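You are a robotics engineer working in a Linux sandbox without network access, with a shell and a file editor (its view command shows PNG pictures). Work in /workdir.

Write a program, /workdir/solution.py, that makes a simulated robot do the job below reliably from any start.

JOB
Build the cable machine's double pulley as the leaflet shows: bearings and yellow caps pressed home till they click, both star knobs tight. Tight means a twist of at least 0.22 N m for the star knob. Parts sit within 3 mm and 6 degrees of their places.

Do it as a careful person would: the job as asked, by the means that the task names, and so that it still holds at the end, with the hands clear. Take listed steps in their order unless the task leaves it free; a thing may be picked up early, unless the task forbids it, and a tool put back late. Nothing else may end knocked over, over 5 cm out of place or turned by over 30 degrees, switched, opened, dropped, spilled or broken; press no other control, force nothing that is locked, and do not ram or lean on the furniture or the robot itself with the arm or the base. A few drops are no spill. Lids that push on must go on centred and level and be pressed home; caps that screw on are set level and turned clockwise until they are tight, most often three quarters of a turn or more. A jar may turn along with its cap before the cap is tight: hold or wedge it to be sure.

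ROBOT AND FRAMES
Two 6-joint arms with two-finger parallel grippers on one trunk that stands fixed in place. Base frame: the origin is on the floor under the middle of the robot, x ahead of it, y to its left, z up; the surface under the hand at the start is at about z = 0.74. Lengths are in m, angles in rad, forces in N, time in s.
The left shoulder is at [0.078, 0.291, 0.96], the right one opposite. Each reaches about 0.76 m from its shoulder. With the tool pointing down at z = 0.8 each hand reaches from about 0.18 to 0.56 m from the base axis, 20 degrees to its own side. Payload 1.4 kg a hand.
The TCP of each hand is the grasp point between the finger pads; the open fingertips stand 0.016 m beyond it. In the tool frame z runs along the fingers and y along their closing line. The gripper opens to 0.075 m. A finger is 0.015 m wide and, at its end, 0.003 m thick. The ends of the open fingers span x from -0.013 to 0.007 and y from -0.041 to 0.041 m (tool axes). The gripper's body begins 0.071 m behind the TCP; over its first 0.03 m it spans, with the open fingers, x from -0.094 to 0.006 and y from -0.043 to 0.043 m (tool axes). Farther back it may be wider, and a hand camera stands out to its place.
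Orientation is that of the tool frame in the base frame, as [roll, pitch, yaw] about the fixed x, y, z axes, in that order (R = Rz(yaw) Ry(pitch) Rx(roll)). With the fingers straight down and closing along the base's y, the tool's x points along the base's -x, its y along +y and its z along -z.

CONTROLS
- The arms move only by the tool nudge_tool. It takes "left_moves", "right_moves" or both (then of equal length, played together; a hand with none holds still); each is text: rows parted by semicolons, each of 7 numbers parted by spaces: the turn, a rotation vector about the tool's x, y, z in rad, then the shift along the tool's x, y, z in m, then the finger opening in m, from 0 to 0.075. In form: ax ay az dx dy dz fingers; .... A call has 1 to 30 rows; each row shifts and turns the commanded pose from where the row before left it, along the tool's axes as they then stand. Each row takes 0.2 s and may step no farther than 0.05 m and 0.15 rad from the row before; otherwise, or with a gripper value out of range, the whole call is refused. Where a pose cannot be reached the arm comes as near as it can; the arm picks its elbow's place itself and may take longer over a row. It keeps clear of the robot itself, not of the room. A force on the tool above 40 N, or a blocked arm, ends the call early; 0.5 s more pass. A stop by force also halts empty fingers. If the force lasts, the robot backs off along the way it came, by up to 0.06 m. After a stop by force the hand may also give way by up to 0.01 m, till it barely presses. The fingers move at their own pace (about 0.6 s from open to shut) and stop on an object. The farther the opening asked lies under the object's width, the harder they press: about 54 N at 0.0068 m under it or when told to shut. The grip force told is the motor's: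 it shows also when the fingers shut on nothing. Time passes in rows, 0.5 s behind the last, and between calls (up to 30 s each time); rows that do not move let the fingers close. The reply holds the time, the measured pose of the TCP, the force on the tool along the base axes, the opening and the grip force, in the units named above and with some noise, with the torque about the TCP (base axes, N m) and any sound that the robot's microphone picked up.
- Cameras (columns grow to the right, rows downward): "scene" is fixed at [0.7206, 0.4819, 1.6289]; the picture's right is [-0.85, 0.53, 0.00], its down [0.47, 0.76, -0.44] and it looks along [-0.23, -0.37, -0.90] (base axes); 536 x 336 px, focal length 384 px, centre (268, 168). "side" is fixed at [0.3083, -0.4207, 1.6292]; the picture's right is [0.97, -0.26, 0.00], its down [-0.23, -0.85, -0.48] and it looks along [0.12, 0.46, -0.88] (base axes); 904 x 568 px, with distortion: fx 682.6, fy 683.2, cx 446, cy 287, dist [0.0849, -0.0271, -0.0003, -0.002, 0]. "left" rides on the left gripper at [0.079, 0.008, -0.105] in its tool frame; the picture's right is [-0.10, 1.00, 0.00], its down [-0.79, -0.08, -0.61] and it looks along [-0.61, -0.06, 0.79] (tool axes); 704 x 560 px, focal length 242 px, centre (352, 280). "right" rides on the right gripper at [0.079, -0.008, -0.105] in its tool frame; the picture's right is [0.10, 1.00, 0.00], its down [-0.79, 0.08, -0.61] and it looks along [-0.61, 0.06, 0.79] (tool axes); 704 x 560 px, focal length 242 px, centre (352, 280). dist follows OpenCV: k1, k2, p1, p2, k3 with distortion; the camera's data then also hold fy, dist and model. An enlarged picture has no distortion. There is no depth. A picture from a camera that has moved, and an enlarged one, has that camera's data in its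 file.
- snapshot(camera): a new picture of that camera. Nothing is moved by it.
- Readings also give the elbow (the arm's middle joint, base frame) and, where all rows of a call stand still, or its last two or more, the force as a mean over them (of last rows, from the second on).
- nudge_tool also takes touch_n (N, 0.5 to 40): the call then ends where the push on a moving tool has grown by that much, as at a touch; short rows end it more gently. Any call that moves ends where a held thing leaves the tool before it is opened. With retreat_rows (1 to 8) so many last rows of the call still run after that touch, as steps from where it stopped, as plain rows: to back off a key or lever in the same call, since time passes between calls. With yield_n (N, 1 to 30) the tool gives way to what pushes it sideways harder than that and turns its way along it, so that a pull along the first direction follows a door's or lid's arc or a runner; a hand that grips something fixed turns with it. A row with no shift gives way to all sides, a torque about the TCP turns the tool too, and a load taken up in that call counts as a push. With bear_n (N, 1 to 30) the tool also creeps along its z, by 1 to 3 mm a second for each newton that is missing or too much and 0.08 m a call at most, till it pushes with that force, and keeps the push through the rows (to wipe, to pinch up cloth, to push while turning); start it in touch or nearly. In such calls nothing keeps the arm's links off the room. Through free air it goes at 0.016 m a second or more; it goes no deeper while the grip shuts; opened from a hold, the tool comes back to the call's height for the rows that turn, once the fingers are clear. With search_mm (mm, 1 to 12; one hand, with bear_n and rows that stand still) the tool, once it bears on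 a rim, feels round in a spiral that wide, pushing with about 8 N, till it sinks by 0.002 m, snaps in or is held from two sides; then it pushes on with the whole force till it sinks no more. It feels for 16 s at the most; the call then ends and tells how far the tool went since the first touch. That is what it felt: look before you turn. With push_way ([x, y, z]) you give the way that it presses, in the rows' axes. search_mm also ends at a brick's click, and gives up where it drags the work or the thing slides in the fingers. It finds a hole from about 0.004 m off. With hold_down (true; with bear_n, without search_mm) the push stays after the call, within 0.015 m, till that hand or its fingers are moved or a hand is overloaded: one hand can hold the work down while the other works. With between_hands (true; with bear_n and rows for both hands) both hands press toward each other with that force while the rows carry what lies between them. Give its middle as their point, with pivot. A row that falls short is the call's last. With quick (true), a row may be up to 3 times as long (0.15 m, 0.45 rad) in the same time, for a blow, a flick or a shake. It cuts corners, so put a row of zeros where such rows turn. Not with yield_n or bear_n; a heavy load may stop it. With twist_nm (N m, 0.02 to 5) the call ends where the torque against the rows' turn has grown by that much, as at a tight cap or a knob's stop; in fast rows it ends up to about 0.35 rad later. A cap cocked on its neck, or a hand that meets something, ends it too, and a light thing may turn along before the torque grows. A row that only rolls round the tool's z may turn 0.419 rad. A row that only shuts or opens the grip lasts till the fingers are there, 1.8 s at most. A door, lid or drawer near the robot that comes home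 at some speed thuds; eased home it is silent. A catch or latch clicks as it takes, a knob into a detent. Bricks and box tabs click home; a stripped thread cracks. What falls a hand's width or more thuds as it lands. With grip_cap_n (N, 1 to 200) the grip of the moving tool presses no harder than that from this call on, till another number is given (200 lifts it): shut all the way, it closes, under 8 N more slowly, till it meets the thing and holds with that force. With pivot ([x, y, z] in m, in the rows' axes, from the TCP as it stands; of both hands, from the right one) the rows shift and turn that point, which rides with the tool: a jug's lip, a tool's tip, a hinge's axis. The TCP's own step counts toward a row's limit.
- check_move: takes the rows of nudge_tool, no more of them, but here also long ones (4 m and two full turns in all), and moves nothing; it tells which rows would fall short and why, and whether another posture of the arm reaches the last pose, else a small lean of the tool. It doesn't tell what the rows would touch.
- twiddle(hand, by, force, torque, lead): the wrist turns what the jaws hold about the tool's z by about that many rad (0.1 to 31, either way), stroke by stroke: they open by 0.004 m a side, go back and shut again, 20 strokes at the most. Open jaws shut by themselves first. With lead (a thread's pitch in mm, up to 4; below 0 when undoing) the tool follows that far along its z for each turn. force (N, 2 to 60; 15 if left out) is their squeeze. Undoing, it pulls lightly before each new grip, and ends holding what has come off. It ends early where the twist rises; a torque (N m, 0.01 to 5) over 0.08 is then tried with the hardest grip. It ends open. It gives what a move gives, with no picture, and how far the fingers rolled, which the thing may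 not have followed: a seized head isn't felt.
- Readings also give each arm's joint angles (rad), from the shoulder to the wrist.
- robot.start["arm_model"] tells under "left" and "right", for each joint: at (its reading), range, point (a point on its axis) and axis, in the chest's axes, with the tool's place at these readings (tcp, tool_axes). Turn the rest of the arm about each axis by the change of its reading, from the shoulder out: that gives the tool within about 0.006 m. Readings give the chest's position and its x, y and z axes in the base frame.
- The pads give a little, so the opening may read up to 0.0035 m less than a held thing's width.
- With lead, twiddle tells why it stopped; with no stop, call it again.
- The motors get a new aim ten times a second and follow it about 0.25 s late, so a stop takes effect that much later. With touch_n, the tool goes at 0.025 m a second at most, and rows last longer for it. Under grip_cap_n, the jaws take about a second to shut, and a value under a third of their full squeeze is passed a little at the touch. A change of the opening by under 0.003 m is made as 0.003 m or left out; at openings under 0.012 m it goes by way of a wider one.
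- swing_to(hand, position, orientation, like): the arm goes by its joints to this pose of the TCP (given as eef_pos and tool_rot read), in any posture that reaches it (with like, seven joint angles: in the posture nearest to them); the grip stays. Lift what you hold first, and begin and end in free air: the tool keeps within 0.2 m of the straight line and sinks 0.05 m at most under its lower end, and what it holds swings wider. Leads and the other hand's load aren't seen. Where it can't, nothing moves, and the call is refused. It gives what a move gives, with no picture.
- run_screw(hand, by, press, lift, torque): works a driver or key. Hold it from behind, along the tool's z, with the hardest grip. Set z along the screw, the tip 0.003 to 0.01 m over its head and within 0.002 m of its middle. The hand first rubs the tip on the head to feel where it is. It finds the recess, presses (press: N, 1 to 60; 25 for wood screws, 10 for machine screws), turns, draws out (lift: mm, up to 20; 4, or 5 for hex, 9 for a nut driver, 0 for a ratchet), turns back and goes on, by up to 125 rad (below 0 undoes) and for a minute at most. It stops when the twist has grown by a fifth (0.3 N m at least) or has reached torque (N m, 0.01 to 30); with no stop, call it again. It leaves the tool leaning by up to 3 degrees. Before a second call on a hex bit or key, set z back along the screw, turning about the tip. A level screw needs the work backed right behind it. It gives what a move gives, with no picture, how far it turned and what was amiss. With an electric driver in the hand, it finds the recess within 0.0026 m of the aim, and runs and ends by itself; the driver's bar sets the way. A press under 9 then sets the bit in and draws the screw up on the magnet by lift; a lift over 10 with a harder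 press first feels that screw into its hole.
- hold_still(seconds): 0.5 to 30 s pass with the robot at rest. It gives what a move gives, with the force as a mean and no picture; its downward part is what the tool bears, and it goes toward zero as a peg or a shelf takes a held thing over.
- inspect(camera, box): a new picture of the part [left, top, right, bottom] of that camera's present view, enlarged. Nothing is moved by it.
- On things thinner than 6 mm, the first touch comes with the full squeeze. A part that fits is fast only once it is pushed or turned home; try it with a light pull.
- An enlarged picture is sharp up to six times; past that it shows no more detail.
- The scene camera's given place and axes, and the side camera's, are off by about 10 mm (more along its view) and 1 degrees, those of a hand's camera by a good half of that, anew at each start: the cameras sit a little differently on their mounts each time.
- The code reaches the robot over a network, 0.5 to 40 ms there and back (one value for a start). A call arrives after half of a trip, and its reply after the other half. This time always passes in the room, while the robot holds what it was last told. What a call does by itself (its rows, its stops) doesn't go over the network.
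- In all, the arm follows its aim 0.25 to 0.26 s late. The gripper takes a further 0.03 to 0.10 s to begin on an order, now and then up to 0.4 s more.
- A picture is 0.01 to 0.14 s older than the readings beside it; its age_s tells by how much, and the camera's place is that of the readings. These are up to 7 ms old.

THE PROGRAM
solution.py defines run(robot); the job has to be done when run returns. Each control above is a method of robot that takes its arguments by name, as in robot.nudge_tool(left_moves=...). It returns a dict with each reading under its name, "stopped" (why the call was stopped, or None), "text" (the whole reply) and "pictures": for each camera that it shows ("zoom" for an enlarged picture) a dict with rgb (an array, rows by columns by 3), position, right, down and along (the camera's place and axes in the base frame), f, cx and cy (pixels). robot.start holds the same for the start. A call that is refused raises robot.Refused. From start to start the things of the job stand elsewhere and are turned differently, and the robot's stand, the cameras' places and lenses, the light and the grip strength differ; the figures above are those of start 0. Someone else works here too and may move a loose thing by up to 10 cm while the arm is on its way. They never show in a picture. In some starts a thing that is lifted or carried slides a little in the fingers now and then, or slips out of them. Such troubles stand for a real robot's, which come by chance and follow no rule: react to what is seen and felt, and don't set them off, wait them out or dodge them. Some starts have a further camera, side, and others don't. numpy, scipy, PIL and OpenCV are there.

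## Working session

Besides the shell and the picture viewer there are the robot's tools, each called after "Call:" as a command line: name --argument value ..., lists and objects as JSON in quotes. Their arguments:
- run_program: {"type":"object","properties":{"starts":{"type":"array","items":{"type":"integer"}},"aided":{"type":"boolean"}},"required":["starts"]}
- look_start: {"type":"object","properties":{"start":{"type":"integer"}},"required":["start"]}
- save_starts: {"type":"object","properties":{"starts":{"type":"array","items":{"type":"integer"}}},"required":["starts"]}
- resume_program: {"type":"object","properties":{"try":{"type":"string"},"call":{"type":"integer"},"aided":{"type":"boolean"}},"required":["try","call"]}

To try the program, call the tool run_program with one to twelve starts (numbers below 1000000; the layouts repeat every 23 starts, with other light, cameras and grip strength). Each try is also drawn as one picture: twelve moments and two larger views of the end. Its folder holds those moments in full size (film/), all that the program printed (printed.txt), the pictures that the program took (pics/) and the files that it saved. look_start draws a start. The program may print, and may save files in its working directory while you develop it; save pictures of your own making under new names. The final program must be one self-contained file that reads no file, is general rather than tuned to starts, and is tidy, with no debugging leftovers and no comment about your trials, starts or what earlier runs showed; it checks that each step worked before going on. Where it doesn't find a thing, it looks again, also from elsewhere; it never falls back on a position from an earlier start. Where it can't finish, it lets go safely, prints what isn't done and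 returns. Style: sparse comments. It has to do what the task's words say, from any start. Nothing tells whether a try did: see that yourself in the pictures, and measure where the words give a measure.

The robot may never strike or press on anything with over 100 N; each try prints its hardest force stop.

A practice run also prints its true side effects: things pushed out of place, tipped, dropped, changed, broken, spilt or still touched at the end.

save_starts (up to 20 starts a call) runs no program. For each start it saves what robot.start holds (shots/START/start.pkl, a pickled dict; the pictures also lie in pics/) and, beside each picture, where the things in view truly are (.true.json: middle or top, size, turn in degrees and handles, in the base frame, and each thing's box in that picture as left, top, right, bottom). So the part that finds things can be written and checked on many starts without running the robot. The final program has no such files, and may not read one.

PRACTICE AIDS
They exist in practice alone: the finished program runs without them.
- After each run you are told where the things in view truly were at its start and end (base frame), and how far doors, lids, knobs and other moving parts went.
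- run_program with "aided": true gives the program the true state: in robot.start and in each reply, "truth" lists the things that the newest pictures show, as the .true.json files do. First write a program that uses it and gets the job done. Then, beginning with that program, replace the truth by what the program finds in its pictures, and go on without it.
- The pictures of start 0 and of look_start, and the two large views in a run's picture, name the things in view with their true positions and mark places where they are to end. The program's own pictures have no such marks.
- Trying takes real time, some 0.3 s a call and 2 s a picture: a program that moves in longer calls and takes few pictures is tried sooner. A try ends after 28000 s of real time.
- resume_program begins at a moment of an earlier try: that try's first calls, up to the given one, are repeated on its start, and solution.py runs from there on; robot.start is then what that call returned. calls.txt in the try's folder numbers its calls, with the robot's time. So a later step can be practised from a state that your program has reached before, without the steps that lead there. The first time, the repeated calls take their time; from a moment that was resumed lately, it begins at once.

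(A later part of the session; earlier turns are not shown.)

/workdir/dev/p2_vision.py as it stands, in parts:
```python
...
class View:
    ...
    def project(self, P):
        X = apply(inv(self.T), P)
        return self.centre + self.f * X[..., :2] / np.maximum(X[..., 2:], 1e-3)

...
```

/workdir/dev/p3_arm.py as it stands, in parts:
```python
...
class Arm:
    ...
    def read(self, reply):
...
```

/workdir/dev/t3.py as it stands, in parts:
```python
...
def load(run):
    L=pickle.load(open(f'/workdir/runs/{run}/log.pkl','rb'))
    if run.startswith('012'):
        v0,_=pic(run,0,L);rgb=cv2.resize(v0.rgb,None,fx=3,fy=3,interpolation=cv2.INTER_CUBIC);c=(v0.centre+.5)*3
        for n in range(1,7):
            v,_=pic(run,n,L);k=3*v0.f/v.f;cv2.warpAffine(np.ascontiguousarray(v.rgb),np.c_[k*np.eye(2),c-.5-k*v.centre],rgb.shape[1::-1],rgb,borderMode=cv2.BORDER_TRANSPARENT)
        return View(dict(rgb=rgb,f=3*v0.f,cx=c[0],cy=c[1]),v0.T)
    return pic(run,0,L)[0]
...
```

```bash
cd /workdir/dev; cat p5_job.py
```

```text
# ---------------------------------------------------------------- the job

WORK_TILTS = np.radians([20, 16, 24, 27])
FAR_TILTS = np.radians([20, 28, 36, 43, 49, 54])
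RESTING = [0.008, 0.008, 0.3, 0.02, 0.02, 0.006]
TIGHT = 0.5


class Job:
    def __init__(self, robot):
        self.robot = robot
        self.calibration = Calibration()
        self.arms = [Arm(robot, side, self.calibration) for side in SIGN]
        self.plate, self.ground = None, None
        self.loose, self.mounted = [], []
        self.last_update = {}

    # ------------------------------------------------------------ moving about

    def stack(self):
        return [Thing(kind, self.plate.T @ pose(p=(x, 0, z))) for kind, x, z in self.mounted]

    def obstacles(self, but=None):
        things = [self.plate] + self.loose + self.stack()
        return np.vstack([thing.points() for thing in things if thing is not but])

    def safe_height(self, arm):
        """The height of the fingertips at which they and their load pass over everything."""
        top = self.obstacles(arm.load)[:, 2].max()
        return top + (arm.load.kind.grip_height + 0.016 if arm.load else 0.025)

    @staticmethod
    def raised(arm, T, height):
        """T lifted till the fingertips are at a height, and drawn in as far as the arm's reach asks."""
        T = shifted(T, UP * max(0.0, height - apply(T, TIP)[2]))
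        inward = rz(bearing_from(arm.side, T[:3, 3])) @ [-0.005, 0, 0]
        for k in range(20):
            if arm.solve(shifted(T, k * inward), 0.01) is not None:
                return shifted(T, k * inward)
        return T

    def lift(self, arm):
        T = self.raised(arm, arm.tool(), self.safe_height(arm))
        if norm(change(T, arm.tool())) > 0.004:
            arm.follow(arm.straight(T, 0.01), free=False)

    def travel(self, arm, T, opening=None):
        """Up, across and down to T, with the other arm out of the way."""
        for other in self.arms:
            if other is not arm:
                self.park(other)
        self.cross(arm, T, opening)

    def cross(self, arm, T, opening=None):
        self.lift(arm)
        if not arm.load or not arm.aim_known:
            arm.swing(arm.rest(arm.q))
        height = self.safe_height(arm)
        end = self.raised(arm, T, height)
        a, b = arm.q, arm.need(end)
        n = int(2 + max(norm(end[:3, 3] - arm.tool()[:3, 3]) / 0.025, np.abs(b - a).max() / 0.09))
        path = []
        for s in np.linspace(0, 1, n + 1)[1:]:
            q = a + (b - a) * (s - 0.6 * np.sin(2 * np.pi * s) / (2 * np.pi))
            via = self.raised(arm, arm.tool(q), height)
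            for _ in range(20):
                if s < 1 and deck_room(via) < -0.005:
                    via = shifted(via, [0.005, 0, 0])
            lifted = arm.solve(via)
            path.append(q if lifted is None else lifted)
        if norm(change(T, end)) > 0.001:
            path += [path[-1]] + arm.straight(T, 0.012, end)
        arm.follow(path, opening)

    @staticmethod
    def parking(arm):
        azimuth = 0.9 * SIGN[arm.side]
        return pose(facing(azimuth, 0.2), SHOULDER[arm.side] + rz(azimuth) @ [0.3, 0, 0.04])

    def park(self, arm):
        if norm(arm.tool()[:3, 3] - self.parking(arm)[:3, 3]) > 0.05:
            self.cross(arm, self.parking(arm))

    # ------------------------------------------------------------ looking

    def view(self, arm, at, zoom):
        view = arm.look(at, zoom)
        view.screens = [(thing.T, thing.kind.solids) for thing in self.stack()]
        if arm.load:
            view.screens.append((arm.tool() @ arm.in_hand, arm.load.kind.solids))
        return view

    def see_fingers(self, arm):
        for _ in range(3):
            view = arm.look(apply(arm.tool(), [0, 0, 0.004]), 2.4)
            view.T, view.hand = self.calibration.mount(arm.side), None
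            shape = finger_shape(arm.width)
            shifts = np.vstack([squares(0.012, 0.001) + depth * UP for depth in np.arange(-0.012, 0.013, 0.003)]) @ view.T[:3, :3].T
            start = pose(p=shifts[view.search(shape, pose(), shifts, 0.001).argmax()])
            match = view.fit(shape, start, [0.01] * 3 + [0.006] * 3, [0.004, 0.002, 0.001, 0.0005], pose())
            if match.quality > 0.7:
                return self.calibration.see_fingers(arm.side, view, match)
            arm.follow(arm.straight(shifted(arm.tool(), [0.02, -0.04 * SIGN[arm.side], 0]), 0.02))
        raise Failed(f'the {arm.side} fingers are not seen')

    def fit_plate(self, view, T, doubt, reaches):
        covered = any(kind is COVER for kind, _, _ in self.mounted)
        view.screens[:len(self.mounted)] = [(T @ pose(p=(x, 0, z)), kind.solids) for kind, x, z in self.mounted]
        sigma = [0.006 + doubt] * 2 + [0.1] + [0.02] * 2 + [0.004 + 0.2 * doubt]
        shape = covered_plate_shape if covered else plate_shape
        if reaches[0] > 0.005:
            shifts = squares(0.02 + 0.3 * doubt, 0.002)
            T = shifted(T, shifts[view.search(shape, T, shifts, 0.002).argmax()])
        return view.fit(shape, T, sigma, reaches, on_table(*T[:2, 3], heading(T)))

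    def see_plate(self, arm, at=None, zoom=2.2, doubt=0.0):
        """Measures the axle plate as this arm sees it now."""
        view = self.view(arm, apply(self.plate.T, [0, 0, 0.02]) if at is None else at, zoom)
        match = self.fit_plate(view, self.plate.T, doubt, [0.003, 0.0015, 0.0006])
        for yaw in (0, 0.05, -0.05, 0.1, -0.1):
            if match.quality < (0.7 if yaw == 0 else 0.6):
                T = on_table(*self.plate.T[:2, 3], heading(self.plate.T) + yaw)
                other = self.fit_plate(view, T, doubt, [0.008, 0.005, 0.003, 0.0015, 0.0006])
                match = max(match, other, key=lambda m: m.quality * np.sqrt(m.count))
        if norm(change(match.T, self.plate.T)[3:]) > 0.001:
            match = self.fit_plate(view, match.T, doubt, [0.001, 0.0006])
        log('plate', arm.side, 'q %.2f n %d' % (match.quality, match.count), f1(change(match.T, self.plate.T)))
        if match.quality < 0.45 or match.count < 30:
            raise Failed('the axle plate is not seen')
        self.plate.T = match.T
        moved = change(match.T, self.calibration.plate())
        if norm(moved[3:5]) > 0.004 + doubt or abs(moved[2]) > 0.025 + doubt:
            self.calibration.plate_moved(match.T, 0.03, 0.1)
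        if match.quality > 0.65 and arm.weight < 2 and np.abs(arm.q - self.last_update.get(arm.side, 9)).max() > 0.06:
            self.last_update[arm.side] = arm.q
            self.calibration.see_plate(arm.side, arm.q, view, match)
            correction = self.calibration.camera(arm.side, arm.q) @ inv(view.T)
            self.plate.T, view.T = correction @ match.T, correction @ view.T
            view.screens, view.hand = [(correction @ T, solids) for T, solids in view.screens], (arm.tool(), arm.width)
        return view

    def calibrate(self, arm):
        """Looks at the fingers, and at the axle plate from several postures."""
        doubt, seen = 0.05, 0
        for reach, z, swing, tilt in ((0.3, 0.97, 0, 0.3), (0.42, 0.89, -0.7, 0.25), (0.4, 0.89, 0.7, 0.1), (0.46, 0.87, 0, 0.35),
                                      (0.36, 0.93, 0.35, 0.5), (0.48, 0.92, -0.35, 0.55), (0.33, 0.92, -0.3, 0.1)):
            way = self.plate.T[:3, 3] - SHOULDER[arm.side]
            azimuth, reach = np.arctan2(way[1], way[0]), min(reach, max(0.3, norm(way[:2]) - 0.02))
            beside = norm(way[:2]) - reach
            swing *= np.clip(1.3 - 3 * beside, 0.3, 1)
            T = pose(facing(azimuth + swing, tilt + np.clip(beside - 0.1, 0, 0.3)), [*(SHOULDER[arm.side] + rz(azimuth) @ [reach, 0, 0])[:2], z])
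            if arm.solve(T, 0.03) is None or deck_room(T) < -0.005:
                continue
            self.travel(arm, T, OPEN)
            if not arm.calibrated:
                self.see_fingers(arm)
                arm.calibrated = True
            distance = norm(self.plate.T[:3, 3] - self.calibration.camera(arm.side, arm.q)[:3, 3])
            try:
                self.see_plate(arm, None, np.clip(8 * distance, 1.5, 4), doubt)
            except Failed:
                continue
            doubt, seen = 0.02, seen + 1
            if seen == 4:
                break
        if seen < 2:
            arm.calibrated = False
            raise Failed(f'the {arm.side} camera does not find the axle plate')

    def see_thing(self, arm, thing, radius, zoom):
        """Measures a loose part near where it is believed to be."""
        kind = thing.kind
        view = self.view(arm, apply(thing.T, [0, 0, kind.height / 2]), zoom)
        step = 0.002 if kind.radius > 0.02 else 0.001
        match = locate(view, kind, thing.T, squares(radius, step), step, RESTING)
        log('thing', kind.name, 'q %.2f n %d' % (match.quality, match.count), f1(change(match.T, thing.T)), f1(match.T[:3, 3]))
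        if match.quality < 0.55:
            raise Failed(f'the {kind.name} is not where it was')
        thing.T = match.T

    def see_load(self, arm):
        """Measures how the part lies in the fingers, in which it may have slid or pivoted."""
        kind, tool = arm.load.kind, arm.tool()
        if abs(arm.width - arm.held_width) > 0.003:
            raise Failed(f'the {kind.name} has left the fingers')
        T = tool @ arm.in_hand
        view = arm.look(apply(T, [0, 0, kind.height / 2]), np.clip(0.11 / (kind.radius + 0.3 * kind.height + 0.006), 1.5, 6))
        sigma = [0.03, 0.03, 0.1, 0.003, 0.003, 0.003]
        match = view.fit(kind.shape, T, sigma, [0.002, 0.001, 0.0005, 0.0003])
        pads, shifts = tool @ pose(p=[0, 0, 0.012]), squares(0.008, 0.001)[:, [0, 2, 1]] @ tool[:3, :3].T
        for pivot in (0, 0.15, -0.15, 0.3, -0.3):
            if match.quality < 0.65:
                other = locate(view, kind, pads @ pose(ry(pivot)) @ inv(pads) @ T, shifts, 0.001, sigma)
                match = max(match, other, key=lambda m: m.quality * np.sqrt(m.count))
        log('load', kind.name, 'q %.2f n %d' % (match.quality, match.count), f1(change(inv(tool) @ match.T, arm.in_hand)), 'w %.1f' % (arm.width * 1e3))
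        if match.quality < 0.5:
            raise Failed(f'the {kind.name} is not seen in the hand')
        arm.in_hand = inv(tool) @ match.T

    def see_post(self, view, x):
        """The top of a post in the plate's axes."""
        match = view.fit(post_shape(x), self.plate.T, [1e-4] * 3 + [5e-4, 5e-4, 1e-4], [0.001, 0.0005])
        offset = apply(inv(self.plate.T), match.T[:3, 3]) * [1, 1, 0] * (match.quality > 0.6 and match.count > 25)
        log('post', 'q %.2f n %d' % (match.quality, match.count), f1(offset))
        return offset + [x, 0, AXLE_TOP if x in AXLES else POST_TOP]

    def see_mounted(self, arm, kind, x, seat):
        """How far above its seat the part on a post is, or None where it is not there."""
        self.mounted.append((kind, x, seat))
        try:
            view = self.see_plate(arm, apply(self.plate.T, [x, 0, 0.03]), 2.4)
        finally:
            self.mounted.pop()
        view.screens[-1] = self.plate.T, PLATE.solids
        shifts = np.arange(-0.001, AXLE_TOP - seat, 0.001)[:, None] * UP
        shifts = (shifts[:, None] + squares(0.001, 0.001)).reshape(-1, 3)
        match = locate(view, kind, self.plate.T @ pose(p=(x, 0, seat)), shifts, 0.001, [0.02, 0.02, 0.3, 0.003, 0.003, 0.005])
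        place, eye = apply(inv(self.plate.T), [match.T[:3, 3], view.T[:3, 3]]) - [x, 0, seat]
        ray = (place - eye) / norm(place - eye)
        place -= ray * (place[:2] @ ray[:2]) / (ray[:2] @ ray[:2] + 0.03)
        log('mounted', kind.name, 'q %.2f n %d' % (match.quality, match.count), f1(place), f1(match.T[:3, 2]))
        return place[2] if match.quality > 0.5 and norm(place[:2]) < 0.002 else None

    # ------------------------------------------------------------ picking up and putting down

    def grasps(self, arm, thing, tilts, for_mounting=False):
        """Ways to grip a thing, as (cost, grasp), the best first."""
        kind, obstacles = thing.kind, self.obstacles(thing)
        yaws = np.radians(np.arange(0, 360, {KNOB: 60, COVER: 180 if for_mounting else 90}.get(kind, 15)))
        if kind is PLATE:
            obstacles = np.vstack([obstacles, apply(thing.T, kind.points[norm(kind.points[:, :2]) > 0.01])])
        options = [Grasp(arm, thing, yaw, tilt) for tilt in tilts for yaw in yaws]
        costs = [grasp.cost(obstacles) + grasp.by_holes for grasp in options]
        return [(costs[i], options[i]) for i in np.argsort(costs) if np.isfinite(costs[i])]

    def pick(self, grasp):
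        arm, thing, kind = grasp.arm, grasp.thing, grasp.thing.kind
        log('PICK', kind.name, arm.side, 'yaw %.0f tilt %.0f' % (np.degrees(wrap(grasp.yaw + heading(thing.T))), np.degrees(grasp.tilt)), f1(thing.T[:3, 3]))

        def measure(radius, zoom):
            if kind is PLATE:
                self.see_plate(arm)
            else:
                self.see_thing(arm, thing, radius, zoom)

        if not arm.calibrated:
            self.calibrate(arm)
        zoom = np.clip(0.075 / (kind.radius + 0.3 * kind.height + 0.006), 1.4, 5)
        self.travel(arm, self.raised(arm, grasp.tool(grasp.over + 0.025), TABLE + 0.07), grasp.gape)
        measure(0.03, min(zoom, 3.0))
        arm.follow(arm.straight(self.raised(arm, grasp.tool(grasp.over), 0)))
        measure(0.004, zoom)
        self.close_on(grasp)
        if kind is not PLATE:
            self.loose.remove(thing)

    def close_on(self, grasp):
        """Lowers the open fingers from just over a thing round it and grips it."""
        arm, thing, kind = grasp.arm, grasp.thing, grasp.thing.kind
        gap = 0.007 if grasp.by_holes else 0.004
        if not grasp.by_holes:
            arm.trim(self.raised(arm, grasp.tool(grasp.over), 0), TIP, 0, (1.5 * MM, 4 * MM, 1))
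        arm.follow(arm.straight(arm.tool(arm.poised(grasp.tool(), gap)), 0.006))
        arm.trim(grasp.tool(), TIP, gap, (0.5 * MM if grasp.by_holes else 0.8 * MM, 1.8 * MM, 1))
        arm.dip(apply(arm.tool(), TIP)[2] - apply(grasp.tool(), TIP)[2] + (0.002 if grasp.height < 0.0015 else 0))
        log('at', f1(apply(inv(thing.T) @ arm.tool(), TIP)))
        arm.relax()
        arm.set_opening(grasp.width - (0.008 if kind.weight > 2 else 0.006))
        log('grip w %.1f f %.0f' % (arm.width * 1e3, arm.grip))
        if abs(arm.width - grasp.width + 0.001) > 0.0035 or arm.grip < 6:
            arm.set_opening(grasp.gape)
            raise Failed(f'the {kind.name} is not between the fingers')
        arm.load, arm.in_hand, arm.held_width = thing, inv(arm.tool()) @ thing.T, arm.width
        arm.in_hand[1, 3], arm.weight = 0, kind.weight

    def let_go(self, arm):
        arm.weight = 0.0
        arm.relax()
        arm.set_opening(min(OPEN, arm.width + 0.012))
        arm.load = None

    def put_down(self, arm, T):
        """Sets the load on the table at the pose T."""
        thing = arm.load
        log('PUT', thing.kind.name, f1(T[:3, 3]), heading(T))
< truncated lines 288-325 >
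... a thing down where one of the workers can take it well."""
        grasps = sum((self.grasps(arm, thing, FAR_TILTS)[:4] for arm in self.arms), [])
        is_cover = thing.kind is COVER
        obstacles = self.obstacles(thing)

        def effort(T):
            stretch = min(abs(norm((T[:3, 3] - SHOULDER[arm.side])[:2]) - 0.43) for arm in workers)
            return stretch + 0.3 * norm(T[:3, 3] - thing.T[:3, 3])

        def handy(T):
            return any(Grasp(arm, thing, yaw, WORK_TILTS[0]).cost(obstacles, T) < 0.8 for arm in workers
                       for yaw in ((0, np.pi) if is_cover else [bearing_from(arm.side, T[:3, 3])]))

        places = sorted(self.free_places(thing, np.radians(np.arange(0, 180, 22.5)) if is_cover else [0], 0.03), key=effort)
        self.carry(thing, grasps, filter(handy, places))

    # ------------------------------------------------------------ the work place

    @staticmethod
    def serves(arm, T):
        """Whether an arm can work on all posts of the plate at T."""
        def fits(x, yaw, height):
            tool = gripping(apply(T, [x, 0, height]), heading(T) + yaw, WORK_TILTS[0])
            return arm.solve(tool, 0.15) is not None and deck_room(tool) > 0.008
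        return any(all(fits(x, yaw, height) for x in POSTS[::2] for height in (0.1, 0.005)) for yaw in (0, np.pi))

    def set_up(self):
        """Stands the axle plate where the arms can best work on it."""
        if all(self.serves(arm, self.plate.T) for arm in self.arms):
            return
        reach = {arm: [norm((thing.T[:3, 3] - SHOULDER[arm.side])[:2]) < 0.56 for thing in self.loose] for arm in self.arms}

        def effort(T):
            workers = [arm for arm in self.arms if norm((T[:3, 3] - SHOULDER[arm.side])[:2]) < 0.53 and self.serves(arm, T)]
            if not workers:
                return np.inf
            far = np.sum(~np.any([reach[arm] for arm in workers], axis=0))
            stretch = max(abs(norm((T[:3, 3] - SHOULDER[arm.side])[:2]) - 0.38) for arm in workers)
            return far + 10 * stretch + 2 * norm(T[:3, 3] - self.plate.T[:3, 3]) + 20 * max(0.0, 0.3 - T[0, 3])

        places = [(effort(T), T) for T in self.free_places(self.plate, np.radians(np.arange(0, 180, 15)), 0.022)]
        log('stations', len(places), sorted(round(e, 2) for e, _ in places)[:5], 'now', effort(self.plate.T))
        places = sorted((place for place in places if place[0] < effort(self.plate.T) - 1), key=lambda place: place[0])
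        if places:
            grasps = sum((self.grasps(arm, self.plate, FAR_TILTS)[:12] for arm in self.arms), [])
            self.carry(self.plate, grasps, (T for _, T in places))
            self.see_plate(self.active(), doubt=0.02)

    def active(self):
        return max(self.arms, key=lambda arm: norm(arm.tool()[:3, 3] - self.parking(arm)[:3, 3]))

    # ------------------------------------------------------------ mounting

    def post_yaw(self, arm, kind, x, seat, tilt):
        """The best heading of the hand at a post, from the plate's long axis, as (cost, yaw)."""
        heights = seat + kind.grip_height, AXLE_TOP + kind.grip_height + 0.02
        openings = kind.width, min(OPEN, kind.width + 0.012)
        obstacles, options = self.obstacles(), [(np.inf, 0)]
        local = apply(inv(self.plate.T), obstacles) - [x, 0, 0]
        obstacles = obstacles[(norm(local[:, :2]) > 0.006) & (local[:, 2] > heights[0] + (0.01 if kind is BEARING else 0.002))]
        for swing in (0,) if kind is COVER else np.radians([0, -8, 8, -16, 16, -25, 25]):
            for yaw in (swing, swing + np.pi):
                poses = [gripping(apply(self.plate.T, [x, 0, h]), heading(self.plate.T) + yaw, tilt) for h in heights]
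                joints = [arm.solve(T, 0.08) for T in poses]
                if all(q is not None for q in joints):
                    room = min(clearance(T, opening, obstacles) for T in poses for opening in openings)
                    if room > 0.002:
                        options.append((0.3 * abs(joints[0][5]) + 0.5 * abs(swing) + 100 * max(0.0, 0.012 - room), yaw))
        return min(options)

    def fetch(self, kind, x, seat):
        """Picks up a part of this kind with an arm that can mount it."""
        for _ in range(4):
            at_post = {(arm, tilt): self.post_yaw(arm, kind, x, seat, tilt)[0] for arm in self.arms for tilt in WORK_TILTS}
            workers = [arm for arm in self.arms if at_post[arm, WORK_TILTS[0]] < np.inf]
            things = [thing for thing in self.loose if thing.kind is kind]
            if not workers or not things:
                break
            options = [(cost + at_post[arm, grasp.tilt] + 0.1 * (arm is not self.active()), grasp) for arm in workers
                       for thing in things for cost, grasp in self.grasps(arm, thing, WORK_TILTS, True)]
            cost, grasp = min(options, key=lambda option: option[0], default=(np.inf, None))
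            if cost < np.inf:
                self.pick(grasp)
                return grasp.arm
            self.bring(min(things, key=lambda thing: norm(thing.T[:3, 3] - self.plate.T[:3, 3])), workers)
        raise Failed(f'no {kind.name} can be fetched')

    def over_post(self, arm, place, yaw):
        """The tool pose that holds the load upright with its underside at a place on the plate."""
        R = facing(heading(self.plate.T) + yaw, np.arcsin(-arm.in_hand[0, 2]))
        R = turn(np.cross(R @ arm.in_hand[:3, 2], self.plate.T[:3, 2])) @ R
        if arm.load.kind is COVER:
            R = rz(wrap(heading(self.plate.T) - heading(R @ arm.in_hand[:3, :3]), np.pi)) @ R
        return pose(R, apply(self.plate.T, place) - R @ arm.in_hand[:3, 3])

    def base(self, arm):
        """The load's underside in the plate's axes."""
        return apply(inv(self.plate.T) @ arm.tool(), arm.in_hand[:3, 3])

    def thread(self, arm, x, seat):
        """Lowers the load over the post at x as far as it goes freely."""
        kind = arm.load.kind
        self.lift(arm)
        self.see_load(arm)
        cost, yaw = self.post_yaw(arm, kind, x, seat, np.arcsin(-arm.in_hand[0, 2]))
        log('THREAD', kind.name, x, 'cost %.2f yaw %.0f' % (cost, np.degrees(yaw)), f1(arm.in_hand[:3, 3]), f1(arm.in_hand[:3, 2]))
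        if cost == np.inf:
            raise Failed(f'the {kind.name} lies badly in the fingers')
        top = np.array([x, 0, AXLE_TOP if x in AXLES or kind is COVER else POST_TOP])
        aside = np.array([0, 0.055 * np.sign(self.plate.T[0, 1]), 0]) * (kind is COVER)
        self.travel(arm, self.over_post(arm, top + aside + 0.025 * UP, yaw))
        view = self.see_plate(arm, apply(self.plate.T, top - 0.02 * UP), 1.6 if kind is COVER else 2.2)
        self.see_load(arm)
        if kind is not COVER:
            top = self.see_post(view, x)
        gap, tolerance = 2.5 * MM, (0.4 * MM, 1.5 * MM, 0.006 if kind is COVER else 1)
        for probe in ((0, 0), (0, 0), (2, 0), (-2, 0), (0, 2), (0, -2)):
            mouth, point = top + rz(yaw) @ [*probe, -0.4] * MM, arm.in_hand[:3, 3]
            if kind is COVER:
                arm.follow(arm.straight(self.over_post(arm, top + aside + 0.012 * UP, yaw), 0.01))
                arm.follow(arm.straight(self.over_post(arm, top + 0.8 * aside + 0.008 * UP, yaw), 0.005))
                self.see_plate(arm, None, 1.4)
                arm.follow(arm.straight(self.over_post(arm, top + 0.007 * UP, yaw), 0.01))
            arm.follow(arm.straight(arm.tool(arm.poised(self.over_post(arm, mouth, yaw), gap + 0.001)), 0.008))
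            for _ in range(3):
                if kind is not COVER:
                    self.see_plate(arm, apply(self.plate.T, top - 0.015 * UP))
                before = arm.tool()
                arm.trim(self.over_post(arm, mouth, yaw), point, gap, tolerance)
                if kind is COVER or norm(apply(arm.tool(), point) - apply(before, point)) < 0.002:
                    break
            log('aligned', probe, f1(arm.miss(self.over_post(arm, mouth, yaw), point, gap)[0]), f1(self.base(arm) - top))
            if kind is COVER: self.view(arm, apply(self.plate.T, [-0.081 * np.cos(yaw), 0, POST_TOP]), 5)
            arm.dip(self.base(arm)[2] - top[2] + 0.0045)
            log('dipped', f1(self.base(arm) - top))
            for sway in (0.006, 0.016, 0.028):
                if self.base(arm)[2] > top[2] - 0.0035:
                    arm.feel(0.005, sway, 0.03 * (kind is COVER))
                    log('felt', f1(self.base(arm) - top), arm.wrench[3:])
            if self.base(arm)[2] < top[2] - 0.0035:
                break
            log('blocked', f1(self.base(arm) - top))
            if kind in (KNOB, CAP):
                self.see_plate(arm, apply(self.plate.T, top - 0.015 * UP)); self.see_load(arm); log('blocked at', f1(self.base(arm) - top))
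                break
            arm.follow(arm.straight(shifted(arm.tool(), 0.008 * UP), 0.004), free=False)
            self.see_load(arm)
        else:
            raise Failed(f'the {kind.name} does not go on its post')
        while True:
            height = self.base(arm)[2]
            goal = max(seat - 0.002, height - (0.007 if kind in (KNOB, CAP) or height > top[2] - 0.008 else 0.02))
            arm.follow(arm.straight(self.over_post(arm, [*top[:2], goal], yaw), 0.005), free=False)
            log('sunk', f1(self.base(arm) - [x, 0, seat]), arm.wrench[3:])
            if kind is COVER and seat + 0.004 < self.base(arm)[2] > height - 0.002:
                arm.feel(0.005, 0.016, 0.04)
                log('felt', f1(self.base(arm) - [x, 0, seat]), arm.wrench[3:])
            if self.base(arm)[2] < seat + 0.0015 or self.base(arm)[2] > height - 0.002:
                break
        self.calibration.plate_moved(self.plate.T, 0.002, 0.02)
        return yaw

    def press(self, arm, kind, x, seat, yaw, proud):
        """Presses the part on a post down with the fingertips till it clicks."""
        def above(height):
            return gripping(apply(self.plate.T, [x, 0, seat + kind.height + height]), heading(self.plate.T) + yaw, WORK_TILTS[0], 0)

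        arm.follow(arm.straight(above(max(proud + 0.01, AXLE_TOP - seat - kind.height + 0.005))), 0.019 if kind is BEARING else 0.0)
        self.see_plate(arm, apply(self.plate.T, [x, 0, 0.04]))
        arm.follow(arm.straight(arm.tool(arm.poised(above(proud), 0.004)), 0.008))
        arm.trim(above(proud), TIP, 0.004, (0.7 * MM, 2 * MM, 1))
        arm.dip(apply(arm.tool(), TIP)[2] - apply(above(proud), TIP)[2] + 0.002)
        clicks = arm.clicks
        try:
            for force in (8, 15, 21, 26, 30):
                arm.bear(force)
                log('press', force, f1(apply(inv(self.plate.T) @ arm.tool(), TIP) - [x, 0, seat + kind.height]), arm.wrench[3:], arm.clicks - clicks)
                if arm.clicks > clicks:
                    break
        except Stopped:
            pass
        arm.relax()
        log('eased', f1(apply(inv(self.plate.T) @ arm.tool(), TIP) - [x, 0, seat + kind.height]))
        self.lift(arm)

    def stroke_range(self, arm, x, tilt):
        """The widest range of headings in which the hand can hold a knob on the axle at x."""
        places = [apply(self.plate.T, [x, 0, z + KNOB.grip_height]) for z in (0.044, 0.08)]
        headings = bearing_from(arm.side, places[0]) + np.radians(np.arange(-110, 111, 5))
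        best, start = (0, 0), None
        for yaw in headings:
            poses = [gripping(place, yaw, tilt) for place in places]
            if all(arm.solve(T, 0.1) is not None and deck_room(T) > 0 for T in poses):
                start = yaw if start is None else start
                best = max(best, (start, yaw), key=lambda span: span[1] - span[0])
            else:
                start = None
        return best

    def twist(self, arm, x, angle, force):
        """Turns the knob in the hand clockwise about its axle while bearing on it."""
        axle, T = pose(p=apply(self.plate.T, [x, 0, 0])), arm.tool()
        path = [arm.need(axle @ pose(rz(-a)) @ inv(axle) @ T) for a in np.linspace(0, angle, 2 + int(angle / 0.06))[1:]]
        aims = [aim + arm.effort(q, -force * UP) for aim, q in zip(arm.leading(path)[0], path)]
        arm.play(aims + [aims[-1]] * 2)
        return -change(arm.tool(), T)[2]

    def screw(self, arm, x, seat):
        knob, tilt = arm.load, np.arcsin(-arm.in_hand[0, 2])
        for stroke in range(40):
            low, high = self.stroke_range(arm, x, tilt)
            now = low + wrap(heading(arm.tool() @ pose(DOWN)) - low - 2) + 2
            left, tight = min(now - low, 2.2), False
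            log('STROKE', np.degrees([low, high, now]), f1(self.base(arm) - [x, 0, seat]))
            while left > 0.1 and not tight:
                angle = min(left, 0.3)
                turned = self.twist(arm, x, angle, 4)
                left -= angle
                log('  twist %.3f of %.3f' % (turned, angle), arm.wrench, 'lag', f1(arm.aim - arm.q), f1(self.base(arm) - [x, 0, seat]), 'w %.1f' % (arm.width * 1e3))
                tight = turned < angle - 0.05
            knob.T = arm.tool() @ arm.in_hand
            self.let_go(arm)
            arm.follow(arm.straight(shifted(arm.tool(), 0.02 * UP), 0.007), free=False)
            before = heading(self.plate.T)
            self.see_plate(arm, apply(self.plate.T, [x, 0, 0.04]), 1.8, 0.01)
            knob.T = pose(rz(heading(knob.T)), apply(self.plate.T, [x, 0, knob.T[2, 3] - TABLE]))
            self.see_thing(arm, knob, 0.002, 3)
            log('knob', f1(apply(inv(self.plate.T), knob.T[:3, 3]) - [x, 0, seat]), 'yaw %.1f' % np.degrees(heading(inv(self.plate.T) @ knob.T)), 'plate turned %.1f' % np.degrees(wrap(heading(self.plate.T) - before)))
            if tight or wrap(heading(self.plate.T) - before) < -0.05:
                return
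            yaw = high - (high - heading(knob.T)) % (np.pi / 3)
            yaw -= np.pi / 3 * int(max(0, yaw - low - 2.2) / (np.pi / 3))
            grasp = Grasp(arm, knob, yaw - heading(knob.T), tilt)
            arm.follow(arm.straight(grasp.tool(grasp.over)), grasp.gape)
            self.see_plate(arm, apply(self.plate.T, [x, 0, 0.04]), 1.8)
            self.see_thing(arm, knob, 0.004, 3)
            self.close_on(grasp)

    def mount(self, kind, x, seat):
        arm = self.fetch(kind, x, seat)
        yaw = self.thread(arm, x, seat)
        if kind is KNOB:
            self.screw(arm, x, seat)
        else:
            self.let_go(arm)
        self.lift(arm)
        proud = self.see_mounted(arm, kind, x, seat)
        if kind in (BEARING, CAP):
            self.press(arm, kind, x, seat, yaw, proud or 0.002)
            proud = self.see_mounted(arm, kind, x, seat)
        if proud is None or proud > 0.002:
            log('NOT HOME', kind.name, proud)
        self.mounted.append((kind, x, seat))

    def build(self):
        for step in STEPS[len(self.mounted):]:
            checkpoint(self)
            self.mount(*step)
```

```bash
cd /workdir/dev; sed -n 282,330p p5_job.py; echo ------; cat hooks.py; echo -----; cat e4.py; echo -----; cat t3.py; cat lib.py; cat sh.py; ls ../runs ../shots
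```

```text
        arm.load = None

    def put_down(self, arm, T):
        """Sets the load on the table at the pose T."""
        thing = arm.load
        log('PUT', thing.kind.name, f1(T[:3, 3]), heading(T))
        goal = T @ inv(arm.in_hand)
        self.travel(arm, shifted(goal, 0.02 * UP))
        arm.follow(arm.straight(shifted(goal, 0.004 * UP), 0.005), free=False)
        arm.dip(apply(arm.tool(), TIP)[2] - apply(goal, TIP)[2] + 0.006)
        T = arm.tool() @ arm.in_hand
        log('down', f1(T[:3, 3]), 'w %.1f' % (arm.width * 1e3))
        thing.T = on_table(*T[:2, 3], heading(T))
        self.let_go(arm)
        if thing is not self.plate:
            self.loose.append(thing)
        self.lift(arm)

    def free_places(self, thing, yaws, room):
        """Poses on the table at which the thing would have room on all sides."""
        others = cKDTree(self.obstacles(thing)[:, :2])
        outline = np.unique(thing.kind.points * [1, 1, 0], axis=0)[::3]
        for x in np.arange(0.265, 0.62, 0.025):
            for y in np.arange(-0.6, 0.61, 0.025):
                for yaw in yaws:
                    P = apply(on_table(x, y, yaw), outline)
                    if self.ground.margin(P) > 0.025 and others.query(P[:, :2])[0].min() > room:
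                        yield on_table(x, y, yaw)

    def carry(self, thing, grasps, places):
        """Moves a thing to the first of the places that one of the grasps can serve."""
        obstacles = self.obstacles(thing)
        for T in places:
            turns = (0, np.pi) if thing.kind in (PLATE, COVER) else np.radians(np.arange(0, 360, 20))
            options = [(cost + grasp.cost(obstacles, T @ pose(rz(yaw))), i, yaw)
                       for i, (cost, grasp) in enumerate(grasps) for yaw in turns]
            cost, i, yaw = min(options, default=(np.inf, 0, 0))
            if cost < np.inf:
                self.pick(grasps[i][1])
                return self.put_down(grasps[i][1].arm, T @ pose(rz(yaw)))
        raise Failed(f'there is no way to move the {thing.kind.name}')

    def bring(self, thing, workers):
        """Puts a thing down where one of the workers can take it well."""
        grasps = sum((self.grasps(arm, thing, FAR_TILTS)[:4] for arm in self.arms), [])
        is_cover = thing.kind is COVER
        obstacles = self.obstacles(thing)

        def effort(T):
------


# ================= development hooks
import pickle, time, sys, re, base64, traceback
np.set_printoptions(precision=4, suppress=True, linewidth=170)
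LOG = []; PICS = []; CALLS = [0]; T0 = time.time()
def f1(v, k=1e3): return '[' + ' '.join('%.1f' % x for x in np.ravel(v) * k) + ']'
_out = open('out.txt', 'w')
def log(*a):
    print('%d/%d' % (CALLS[0], len(PICS)), *a, file=_out); _out.flush()
class Counting:
    def __init__(s, r): s.r = r; s.start = r.start; s.Refused = r.Refused; s.time = 0
    def __getattr__(s, k):
        def f(**kw):
            try: r = getattr(s.r, k)(**kw)
            except s.Refused as e: log('   ! REFUSED', k, str(e)[:200]); raise
            finally: CALLS[0] += 1
            s.time = r.get('time', s.time)
            if k in ('nudge_tool', 'swing_to', 'twiddle'):
                extra = [l for l in r['text'].split('\n') if not re.match(r'(time|chest|stops so far|(left|right)(_| joints allow))', l)]
                if extra: log('   !', ' | '.join(extra)[:260])
            return r
        return f
_play = Arm.play
def _logged(self, aims, openings=None, **o):
    q0, a0 = self.q.copy(), self.aim.copy()
    try: _play(self, aims, openings, **o)
    finally:
        LOG.append(dict(side=self.side, q0=q0, a0=a0, aims=np.array(aims), q=self.q.copy(), w=self.width, g=self.opening, wrench=self.wrench, by=sys._getframe(1).f_code.co_name, call=CALLS[0], tool=self.tool()))
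Arm.play = _logged
_photograph = photograph
def photograph(robot, camera, T, at=None, zoom=1.0):
    v = _photograph(robot, camera, T, at, zoom); v.no = len(PICS)
    PICS.append(dict(side=camera, f=v.f, centre=v.centre, T=v.T, fits=[], call=CALLS[0]))
    cv2.imwrite('v%03d.jpg' % v.no, v.rgb[:, :, ::-1], [1, 97])
    return v
_panorama = panorama
def panorama(robot, camera, T, n):
    v = _panorama(robot, camera, T, n); v.no = len(PICS)
    PICS.append(dict(side=camera, f=v.f, centre=v.centre, T=v.T, fits=[], call=CALLS[0], panorama=n))
    cv2.imwrite('v%03d.jpg' % v.no, v.rgb[:, :, ::-1], [1, 97])
    return v
_fit = View.fit
_names = lambda solids: next((k.name for k in NAMES.values() if k.solids is solids), None)
def _fitted(self, shape, T, sigma, reaches, prior=None):
    m = _fit(self, shape, T, sigma, reaches, prior)
    if hasattr(self, 'no'): PICS[self.no]['fits'].append(dict(shape=shape.__name__, T0=T, T=m.T, quality=m.quality, count=m.count, sigma=sigma, reaches=reaches, screens=[(T, _names(s)) for T, s in self.screens], cam=self.T, hand=self.hand))
    return m
View.fit = _fitted
NAMES = {'axle spacer': SPACER, 'cable sheave': SHEAVE, 'ball bearing': BEARING, 'guard sleeve': SLEEVE, 'star knob': KNOB, 'post cap': CAP, 'cover plate': COVER, 'axle plate': PLATE}
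class _Pickler(pickle.Pickler):
    def persistent_id(s, o):
        if isinstance(o, Kind): return ('kind', o.name)
        if isinstance(o, Counting): return ('robot', 0)
        if isinstance(o, type) and globals().get(o.__name__) is o and o.__module__ == Job.__module__: return ('class', o.__name__)
def checkpoint(job):
    log('CHECKPOINT', len(job.mounted), 'sim %.0f real %.0f cpu %.0f' % (job.robot.time, time.time() - T0, time.process_time()))
    with open('cp%04d.pkl' % CALLS[0], 'wb') as f: _Pickler(f).dump((CALLS[0], job, job.robot.start['pictures']))
    dump()
def restore(robot, paths):
    class U(pickle.Unpickler):
        def persistent_load(s, p): return robot if p[0] == 'robot' else globals()[p[1]] if p[0] == 'class' else next(k for k in NAMES.values() if k.name == p[1])
    options = [U(open(p, 'rb')).load() for p in paths]
    CALLS[0], job, pictures = min(options, key=lambda o: sum(norm(fk(a.side, a.q)[:3, 3] - robot.start[a.side + '_eef_pos']) for a in o[1].arms))
    robot.start = dict(robot.start, pictures=pictures)
    return job
def dump(): pickle.dump(dict(LOG=LOG, PICS=PICS), open('log.pkl', 'wb'))
def from_truth(job):
    T = job.robot.snapshot(camera='scene')['truth'] + job.robot.start['truth']; out = []
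    for t in T:
        k = NAMES[t['name']]; c = t['centre']
        if not any(o.kind is k and norm(o.T[:2, 3] - c[:2]) < .005 for o in out):
            out.append(Thing(k, on_table(c[0], c[1], np.radians(t['yaw']) if k in (PLATE, COVER, KNOB) else 0, .014 if k is COVER else 0)))
    job.plate = [o for o in out if o.kind is PLATE][0]; job.loose = [o for o in out if o.kind is not PLATE]
-----
def start_up(robot):
    job=Job(robot);cal=job.calibration
    for a in job.arms: a.swing(ik(a.side,job.parking(a)))
    from_truth(job);cal.plate_moved(job.plate.T,.03,.1)
    S=told_pose(robot.start['pictures']['scene']);job.ground=Ground(panorama(robot,'scene',S,3));job.ground.mark_out(job.loose+[job.plate])
    pickle.dump([(t.kind.name,t.T) for t in job.loose+[job.plate]],open('truth.pkl','wb'))
    job.calibrate(min(job.arms,key=lambda a:norm(job.plate.T[:3,3]-SHOULDER[a.side])))
    return job
RESUME=['/workdir/runs/014_start2/cp0240.pkl']
def run(robot):
  robot=Counting(robot)
  try:
    sel=STEP_SET.get(round(robot.start['left_eef_pos'][0],2))
    if sel: STEPS[:]=[STEPS[i] for i in sel]
    if RESUME: job=restore(robot,RESUME)
    if RESUME:
        if len(job.mounted)==3: STEPS[:]=[STEPS[i] for i in (8,9,10,11,12,13,14)]
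    else: job=start_up(robot);checkpoint(job);job.set_up()
    for attempt in range(2):
        try: job.build();break
        except Failed as e:
            log('FAILED',e,[f.name for f in traceback.extract_tb(e.__traceback__)][2:])
            if attempt: break
            for a in job.arms:
                if a.load: 
                    a.relax();job.lift(a)
                    job.put_down(a,min(job.free_places(a.load,[heading(a.tool()@a.in_hand)],.03),key=lambda T:norm(T[:3,3]-a.tool()[:3,3])+abs(norm((T[:3,3]-SHOULDER[a.side])[:2])-.38)))
                job.park(a)
            plate=job.plate;robot.start=dict(robot.start,truth=[]);from_truth(job);job.plate=plate
            job.loose=[t for t in job.loose if np.any(np.abs(apply(inv(plate.T),t.T[:3,3])[:2])>[.1,.03])]
    for a in job.arms: job.park(a)
  except Exception:
    log(traceback.format_exc()[-900:])
  finally: dump()
STEP_SET={.35:[8,9,10,11,12,13,14],.31:[12,14],.29:[2,4]}
-----
from lib import *
def load(run):
    L=pickle.load(open(f'/workdir/runs/{run}/log.pkl','rb'))
    if run.startswith('012'):
        v0,_=pic(run,0,L);rgb=cv2.resize(v0.rgb,None,fx=3,fy=3,interpolation=cv2.INTER_CUBIC);c=(v0.centre+.5)*3
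        for n in range(1,7):
            v,_=pic(run,n,L);k=3*v0.f/v.f;cv2.warpAffine(np.ascontiguousarray(v.rgb),np.c_[k*np.eye(2),c-.5-k*v.centre],rgb.shape[1::-1],rgb,borderMode=cv2.BORDER_TRANSPARENT)
        return View(dict(rgb=rgb,f=3*v0.f,cx=c[0],cy=c[1]),v0.T)
    return pic(run,0,L)[0]
runs=[os.path.basename(r) for a in sys.argv[2:] for r in sorted(glob.glob(f'/workdir/runs/{a}*'))];VERB[0]=int(sys.argv[1]);ims=[]
for run in runs:
    v=load(run);t=time.time();g=Ground(v)
    truth=pickle.load(open(f'/workdir/runs/{run}/truth.pkl','rb'))
    K=g.plates({PLATE:0,COVER:.014},[]);Lf=sum((g.leaflet(k) for k in K if k.kind is COVER),[])
    F=g.small_things({k:k.count for k in KINDS.values()},K+Lf)
    off=[min((T[:2,3]-f.T[:2,3] for n,T in truth if n==f.kind.name),key=norm) for f in K if f.kind is PLATE];off=off[0] if off else 0
    print(run,'t %.1f'%(time.time()-t),'leaflet',len(Lf),'|'.join(k.name.split()[0][:4]+' '+' '.join('%.0f'%(1e3*min(norm(T[:2,3]-f.T[:2,3]-off) for n,T in truth if n==k.name)) for f in F+K if f.kind is k)+' MISSING'*(sum(f.kind is k for f in F+K)<k.count) for k in KINDS.values()))
    im=v.rgb[:,:,::-1].copy()
    for f in F+K+Lf: draw(v,f.kind.shape,f.T,im=im)
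    cv2.imwrite(f'/tmp/{run}.png',im)
import pickle,glob,json,sys,time
for _f in ('p1_core','p2_vision','p3_arm','p4_table','p5_job'):
    import os
    if os.path.exists(f'/workdir/dev/{_f}.py'): exec(compile(open(f'/workdir/dev/{_f}.py').read(),_f,'exec'))
np.set_printoptions(precision=4,suppress=True,linewidth=170)
def draw(v,shape,T,name=None,crop=False,im=None):
    im=np.ascontiguousarray(v.rgb[:,:,::-1]).copy() if im is None else im
    P,u,n,c=v.edges(shape,T)
    if len(P):
        at,s=v.peaks(u,n,c,3);ok=((s>.3)&(np.abs(at)<max(1,.0002*v.scale(T[:3,3])))).any(1)
        for p,w in zip(u,ok): cv2.circle(im,tuple(np.int32(p*16)),14,(0,255,0) if w else (255,0,255),-1,cv2.LINE_AA,4)
        if crop:
            c=u.mean(0);r=int(np.abs(u-c).max()*1.3)+5;im=cv2.getRectSubPix(im,(2*r,2*r),tuple(c))
    if name: cv2.imwrite(name,im)
    return im
def f1(v,k=1e3): return '['+' '.join('%.1f'%x for x in np.ravel(v)*k)+']'
VERB=[0]
def log(*a):
    if VERB[0]: print(*a)
KINDS={k.name:k for k in(SPACER,SHEAVE,BEARING,SLEEVE,KNOB,CAP,COVER,PLATE)}
def pic(run,n,L=None):
    L=L or pickle.load(open(f'/workdir/runs/{run}/log.pkl','rb'))
    p=L['PICS'][n];return View(dict(rgb=cv2.imread(f'/workdir/runs/{run}/v{n:03d}.jpg')[:,:,::-1],f=p['f'],cx=p['centre'][0]+.5,cy=p['centre'][1]+.5),p['T']),p
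from lib import *
# sh.py run_start cols width n n n : draws the last (or best) fit of each shape in these pictures
run=sys.argv[1];L=pickle.load(open(f'/workdir/runs/{run}/log.pkl','rb'))
KINDS={k.name:k for k in(SPACER,SHEAVE,BEARING,SLEEVE,KNOB,CAP,COVER,PLATE)}
def load(n,L=L,run=run):
    p=L['PICS'][n];v=View(dict(rgb=cv2.imread(f'/workdir/runs/{run}/v{n:03d}.jpg')[:,:,::-1],f=p['f'],cx=p['centre'][0]+.5,cy=p['centre'][1]+.5),p['T']);return v,p
def setup(v,f):
    v.T=f['cam'];v.hand=f['hand'];v.screens=[(T,KINDS[k].solids) for T,k in f['screens'] if k]
if __name__=='__main__':
  out=[]
  for a in sys.argv[4:]:
    n=int(a.rstrip('r'));v,p=load(n);im=np.clip(v.rgb[:,:,::-1]*(110/max(v.rgb.mean(),60)),0,255).astype(np.uint8).copy();best={}
    for f in p['fits']:
        if f['shape'] not in best or f['quality']>best[f['shape']]['quality']: best[f['shape']]=f
    for k,f in best.items():
        shape=globals().get(k) if k!='shape' else finger_shape(.075)
        if shape and a[-1]!='r': setup(v,f);draw(v,shape,f['T'],im=im)
    cv2.imwrite(f'/tmp/{n}.png',im);out.append(f'/tmp/{n}.png')
  os.system('python3 /workdir/dev/mont.py m %s %s %s'%(sys.argv[2],sys.argv[3],' '.join(out)))
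../runs:
002_start0
003_start0
004_start0
004_start1
005_start0
005_start1
006_start0
006_start1
006_start2
007_start0
007_start2
008_start0
008_start1
009_start0
009_start2
010_start0
010_start2
011_start0
012_start0
012_start2
012_start5
012_start7
013_start0
014_start0
014_start2
014_start7
014_start8
015_start2

../shots:
0
1
10
11
2
3
4
5
6
7
8
9
```

View /workdir/start0/pics/000_scene.png

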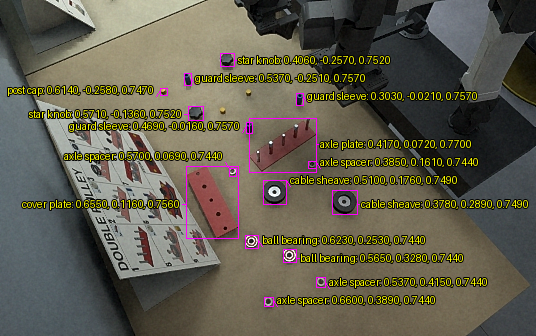

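```bash
cd /workdir/dev; python3 t3.py 1 014_start0 012_start5 2>&1 | grep -v "cand \(sheave\|sleeve\|cap\|star\|bear\)"; python3 - <<'E'
import pickle
for r in ('014_start0','012_start5'):
    print(r,[(n,(T[:2,3]*1e3).round()) for n,T in pickle.load(open(f'/workdir/runs/{r}/truth.pkl','rb')) if n in('spacer','axle plate','cover plate')])
E
```

```text
   slab axle plate [659.9 131.9] q 0.32 n 150 marks 0.28
   slab cover plate [659.1 122.1] q 0.72 n 190 marks 0.55
   slab axle plate [422.1 76.2] q 0.76 n 350 marks 0.82
   slab cover plate [424.7 82.6] q 0.45 n 118 marks 0.31
   slab axle plate [742.5 -103.9] q 0.15 n 67 marks 0.21
   slab cover plate [741.8 -105.9] q 0.13 n 34 marks 0.28
   slab axle plate [735.1 -34.4] q 0.28 n 122 marks 0.40
   slab cover plate [729.7 -10.1] q 0.14 n 37 marks 0.24
   leaflet [5.4 -7.0 -1481.4 57.5 -68.0 -13.1] q 0.97 n 117
   cand spacer [158.5 -332.1] r 0.66 q 0.38 n 37
   cand spacer [708.7 -602.7] r 0.60 q 0.28 n 27
   cand spacer [142.2 409.9] r 0.55 q 0.28 n 27
   cand spacer [387.9 -510.7] r 0.42 q 0.17 n 17
   cand spacer [140.5 553.1] r 0.39 q 0.29 n 28
   cand spacer [135.8 608.3] r 0.32 q 0.28 n 27
   cand spacer [782.5 -511.1] r 0.31 q 0.17 n 17
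   cand spacer [570.2 -510.8] r 0.29 q 0.15 n 15
   cand spacer [439.4 -510.8] r 0.28 q 0.19 n 19
   cand spacer [667.9 -511.1] r 0.28 q 0.20 n 20
   cand spacer [598.0 -511.0] r 0.28 q 0.20 n 20
   cand spacer [534.3 -510.7] r 0.28 q 0.13 n 13
   cand spacer [520.9 -510.8] r 0.28 q 0.19 n 19
   cand spacer [505.1 -510.7] r 0.28 q 0.18 n 18
014_start0 t 9.6 leaflet 1 spac  MISSING|shea 1 0|bear 2 2|slee 2 2 5|star 7 5|cap 7 191 247|cove 2|axle 0
   slab axle plate [550.0 469.2] q 0.33 n 150 marks 0.18
   slab cover plate [546.3 465.0] q 0.48 n 128 marks 0.62
   slab axle plate [363.1 346.5] q 0.69 n 319 marks 0.57
   slab cover plate [363.4 341.2] q 0.75 n 200 marks 0.67
   slab axle plate [721.2 454.3] q 0.34 n 153 marks 0.38
   slab cover plate [705.9 463.2] q 0.28 n 74 marks 0.21
   slab axle plate [656.1 506.8] q 0.35 n 159 marks 0.46
   slab cover plate [648.2 503.7] q 0.32 n 86 marks 0.40
   leaflet [4.7 11.0 -1572.4 -50.4 -88.1 -14.1] q 0.31 n 37
   cand spacer [155.1 824.4] r 0.75 q 0.22 n 22
   cand spacer [128.2 783.3] r 0.61 q 0.38 n 37
   cand spacer [761.7 420.2] r 0.60 q 0.29 n 28
   cand spacer [599.0 536.5] r 0.60 q 0.24 n 24
   cand spacer [288.5 991.6] r 0.58 q 0.28 n 27
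   cand spacer [210.8 813.0] r 0.56 q 0.34 n 33
   cand spacer [116.9 784.7] r 0.56 q 0.35 n 34
   cand spacer [269.6 816.6] r 0.52 q 0.25 n 25
   cand spacer [89.0 760.9] r 0.51 q 0.28 n 28
   cand spacer [96.7 745.2] r 0.51 q 0.31 n 30
   cand spacer [149.0 838.8] r 0.48 q 0.34 n 33
   cand spacer [117.0 768.3] r 0.48 q 0.37 n 36
   cand spacer [128.7 756.7] r 0.48 q 0.33 n 32
   cand spacer [610.4 525.3] r 0.46 q 0.22 n 22
012_start5 t 8.7 leaflet 0 spac  MISSING|shea 27 32|bear 24 30|slee 27 24 34|star 31 25|cap 31 85 85|cove 191|axle  MISSING
014_start0 [('spacer', array([660., 389.])), ('spacer', array([537., 415.])), ('spacer', array([385., 161.])), ('spacer', array([570.,  69.])), ('cover plate', array([655., 116.])), ('axle plate', array([417.,  72.]))]
012_start5 [('spacer', array([536., 272.])), ('spacer', array([242., 698.])), ('spacer', array([420., 728.])), ('spacer', array([128., 680.])), ('cover plate', array([514., 459.])), ('axle plate', array([337., 344.]))]
```

```bash
cd /workdir/dev; cat mont.py; python3 - <<'E'
from lib import *
exec(open('t3.py').read().split('runs=')[0])
for run in ('014_start0','012_start5','014_start7','014_start8'):
    v=load(run);tr=pickle.load(open(f'/workdir/runs/{run}/truth.pkl','rb'))
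    ims=[]
    for n,T in tr:
        if n=='spacer':
            u=v.project(T[:3,3]);ims.append(cv2.resize(cv2.getRectSubPix(np.ascontiguousarray(v.rgb[:,:,::-1]),(110,110),tuple(u)),(275,275),interpolation=cv2.INTER_CUBIC))
    while len(ims)<4: ims.append(ims[0]*0)
    cv2.imwrite(f'/tmp/{run}_s.png',np.hstack(ims))
cv2.imwrite('/workdir/pics/m.png',np.vstack([cv2.imread(f'/tmp/{r}_s.png') for r in ('014_start0','012_start5','014_start7','014_start8')]))
E
```

```text
import sys,cv2,numpy as np
# mont.py out cols width files...
out,cols,w=sys.argv[1],int(sys.argv[2]),int(sys.argv[3])
ims=[]
for f in sys.argv[4:]:
    a=cv2.imread(f); s=w/a.shape[1]; a=cv2.resize(a,None,fx=s,fy=s,interpolation=cv2.INTER_AREA if s<1 else cv2.INTER_CUBIC)
    cv2.putText(a,f.split('/')[-1][:-4],(4,14),0,.45,(0,255,255),1); ims.append(a)
h=max(a.shape[0] for a in ims)
ims=[cv2.copyMakeBorder(a,0,h-a.shape[0],0,max(0,w-a.shape[1]),0)[:,:w] for a in ims]
while len(ims)%cols: ims.append(np.zeros_like(ims[0]))
cv2.imwrite('/workdir/pics/'+out+'.png',np.vstack([np.hstack(ims[i:i+cols]) for i in range(0,len(ims),cols)]))
```

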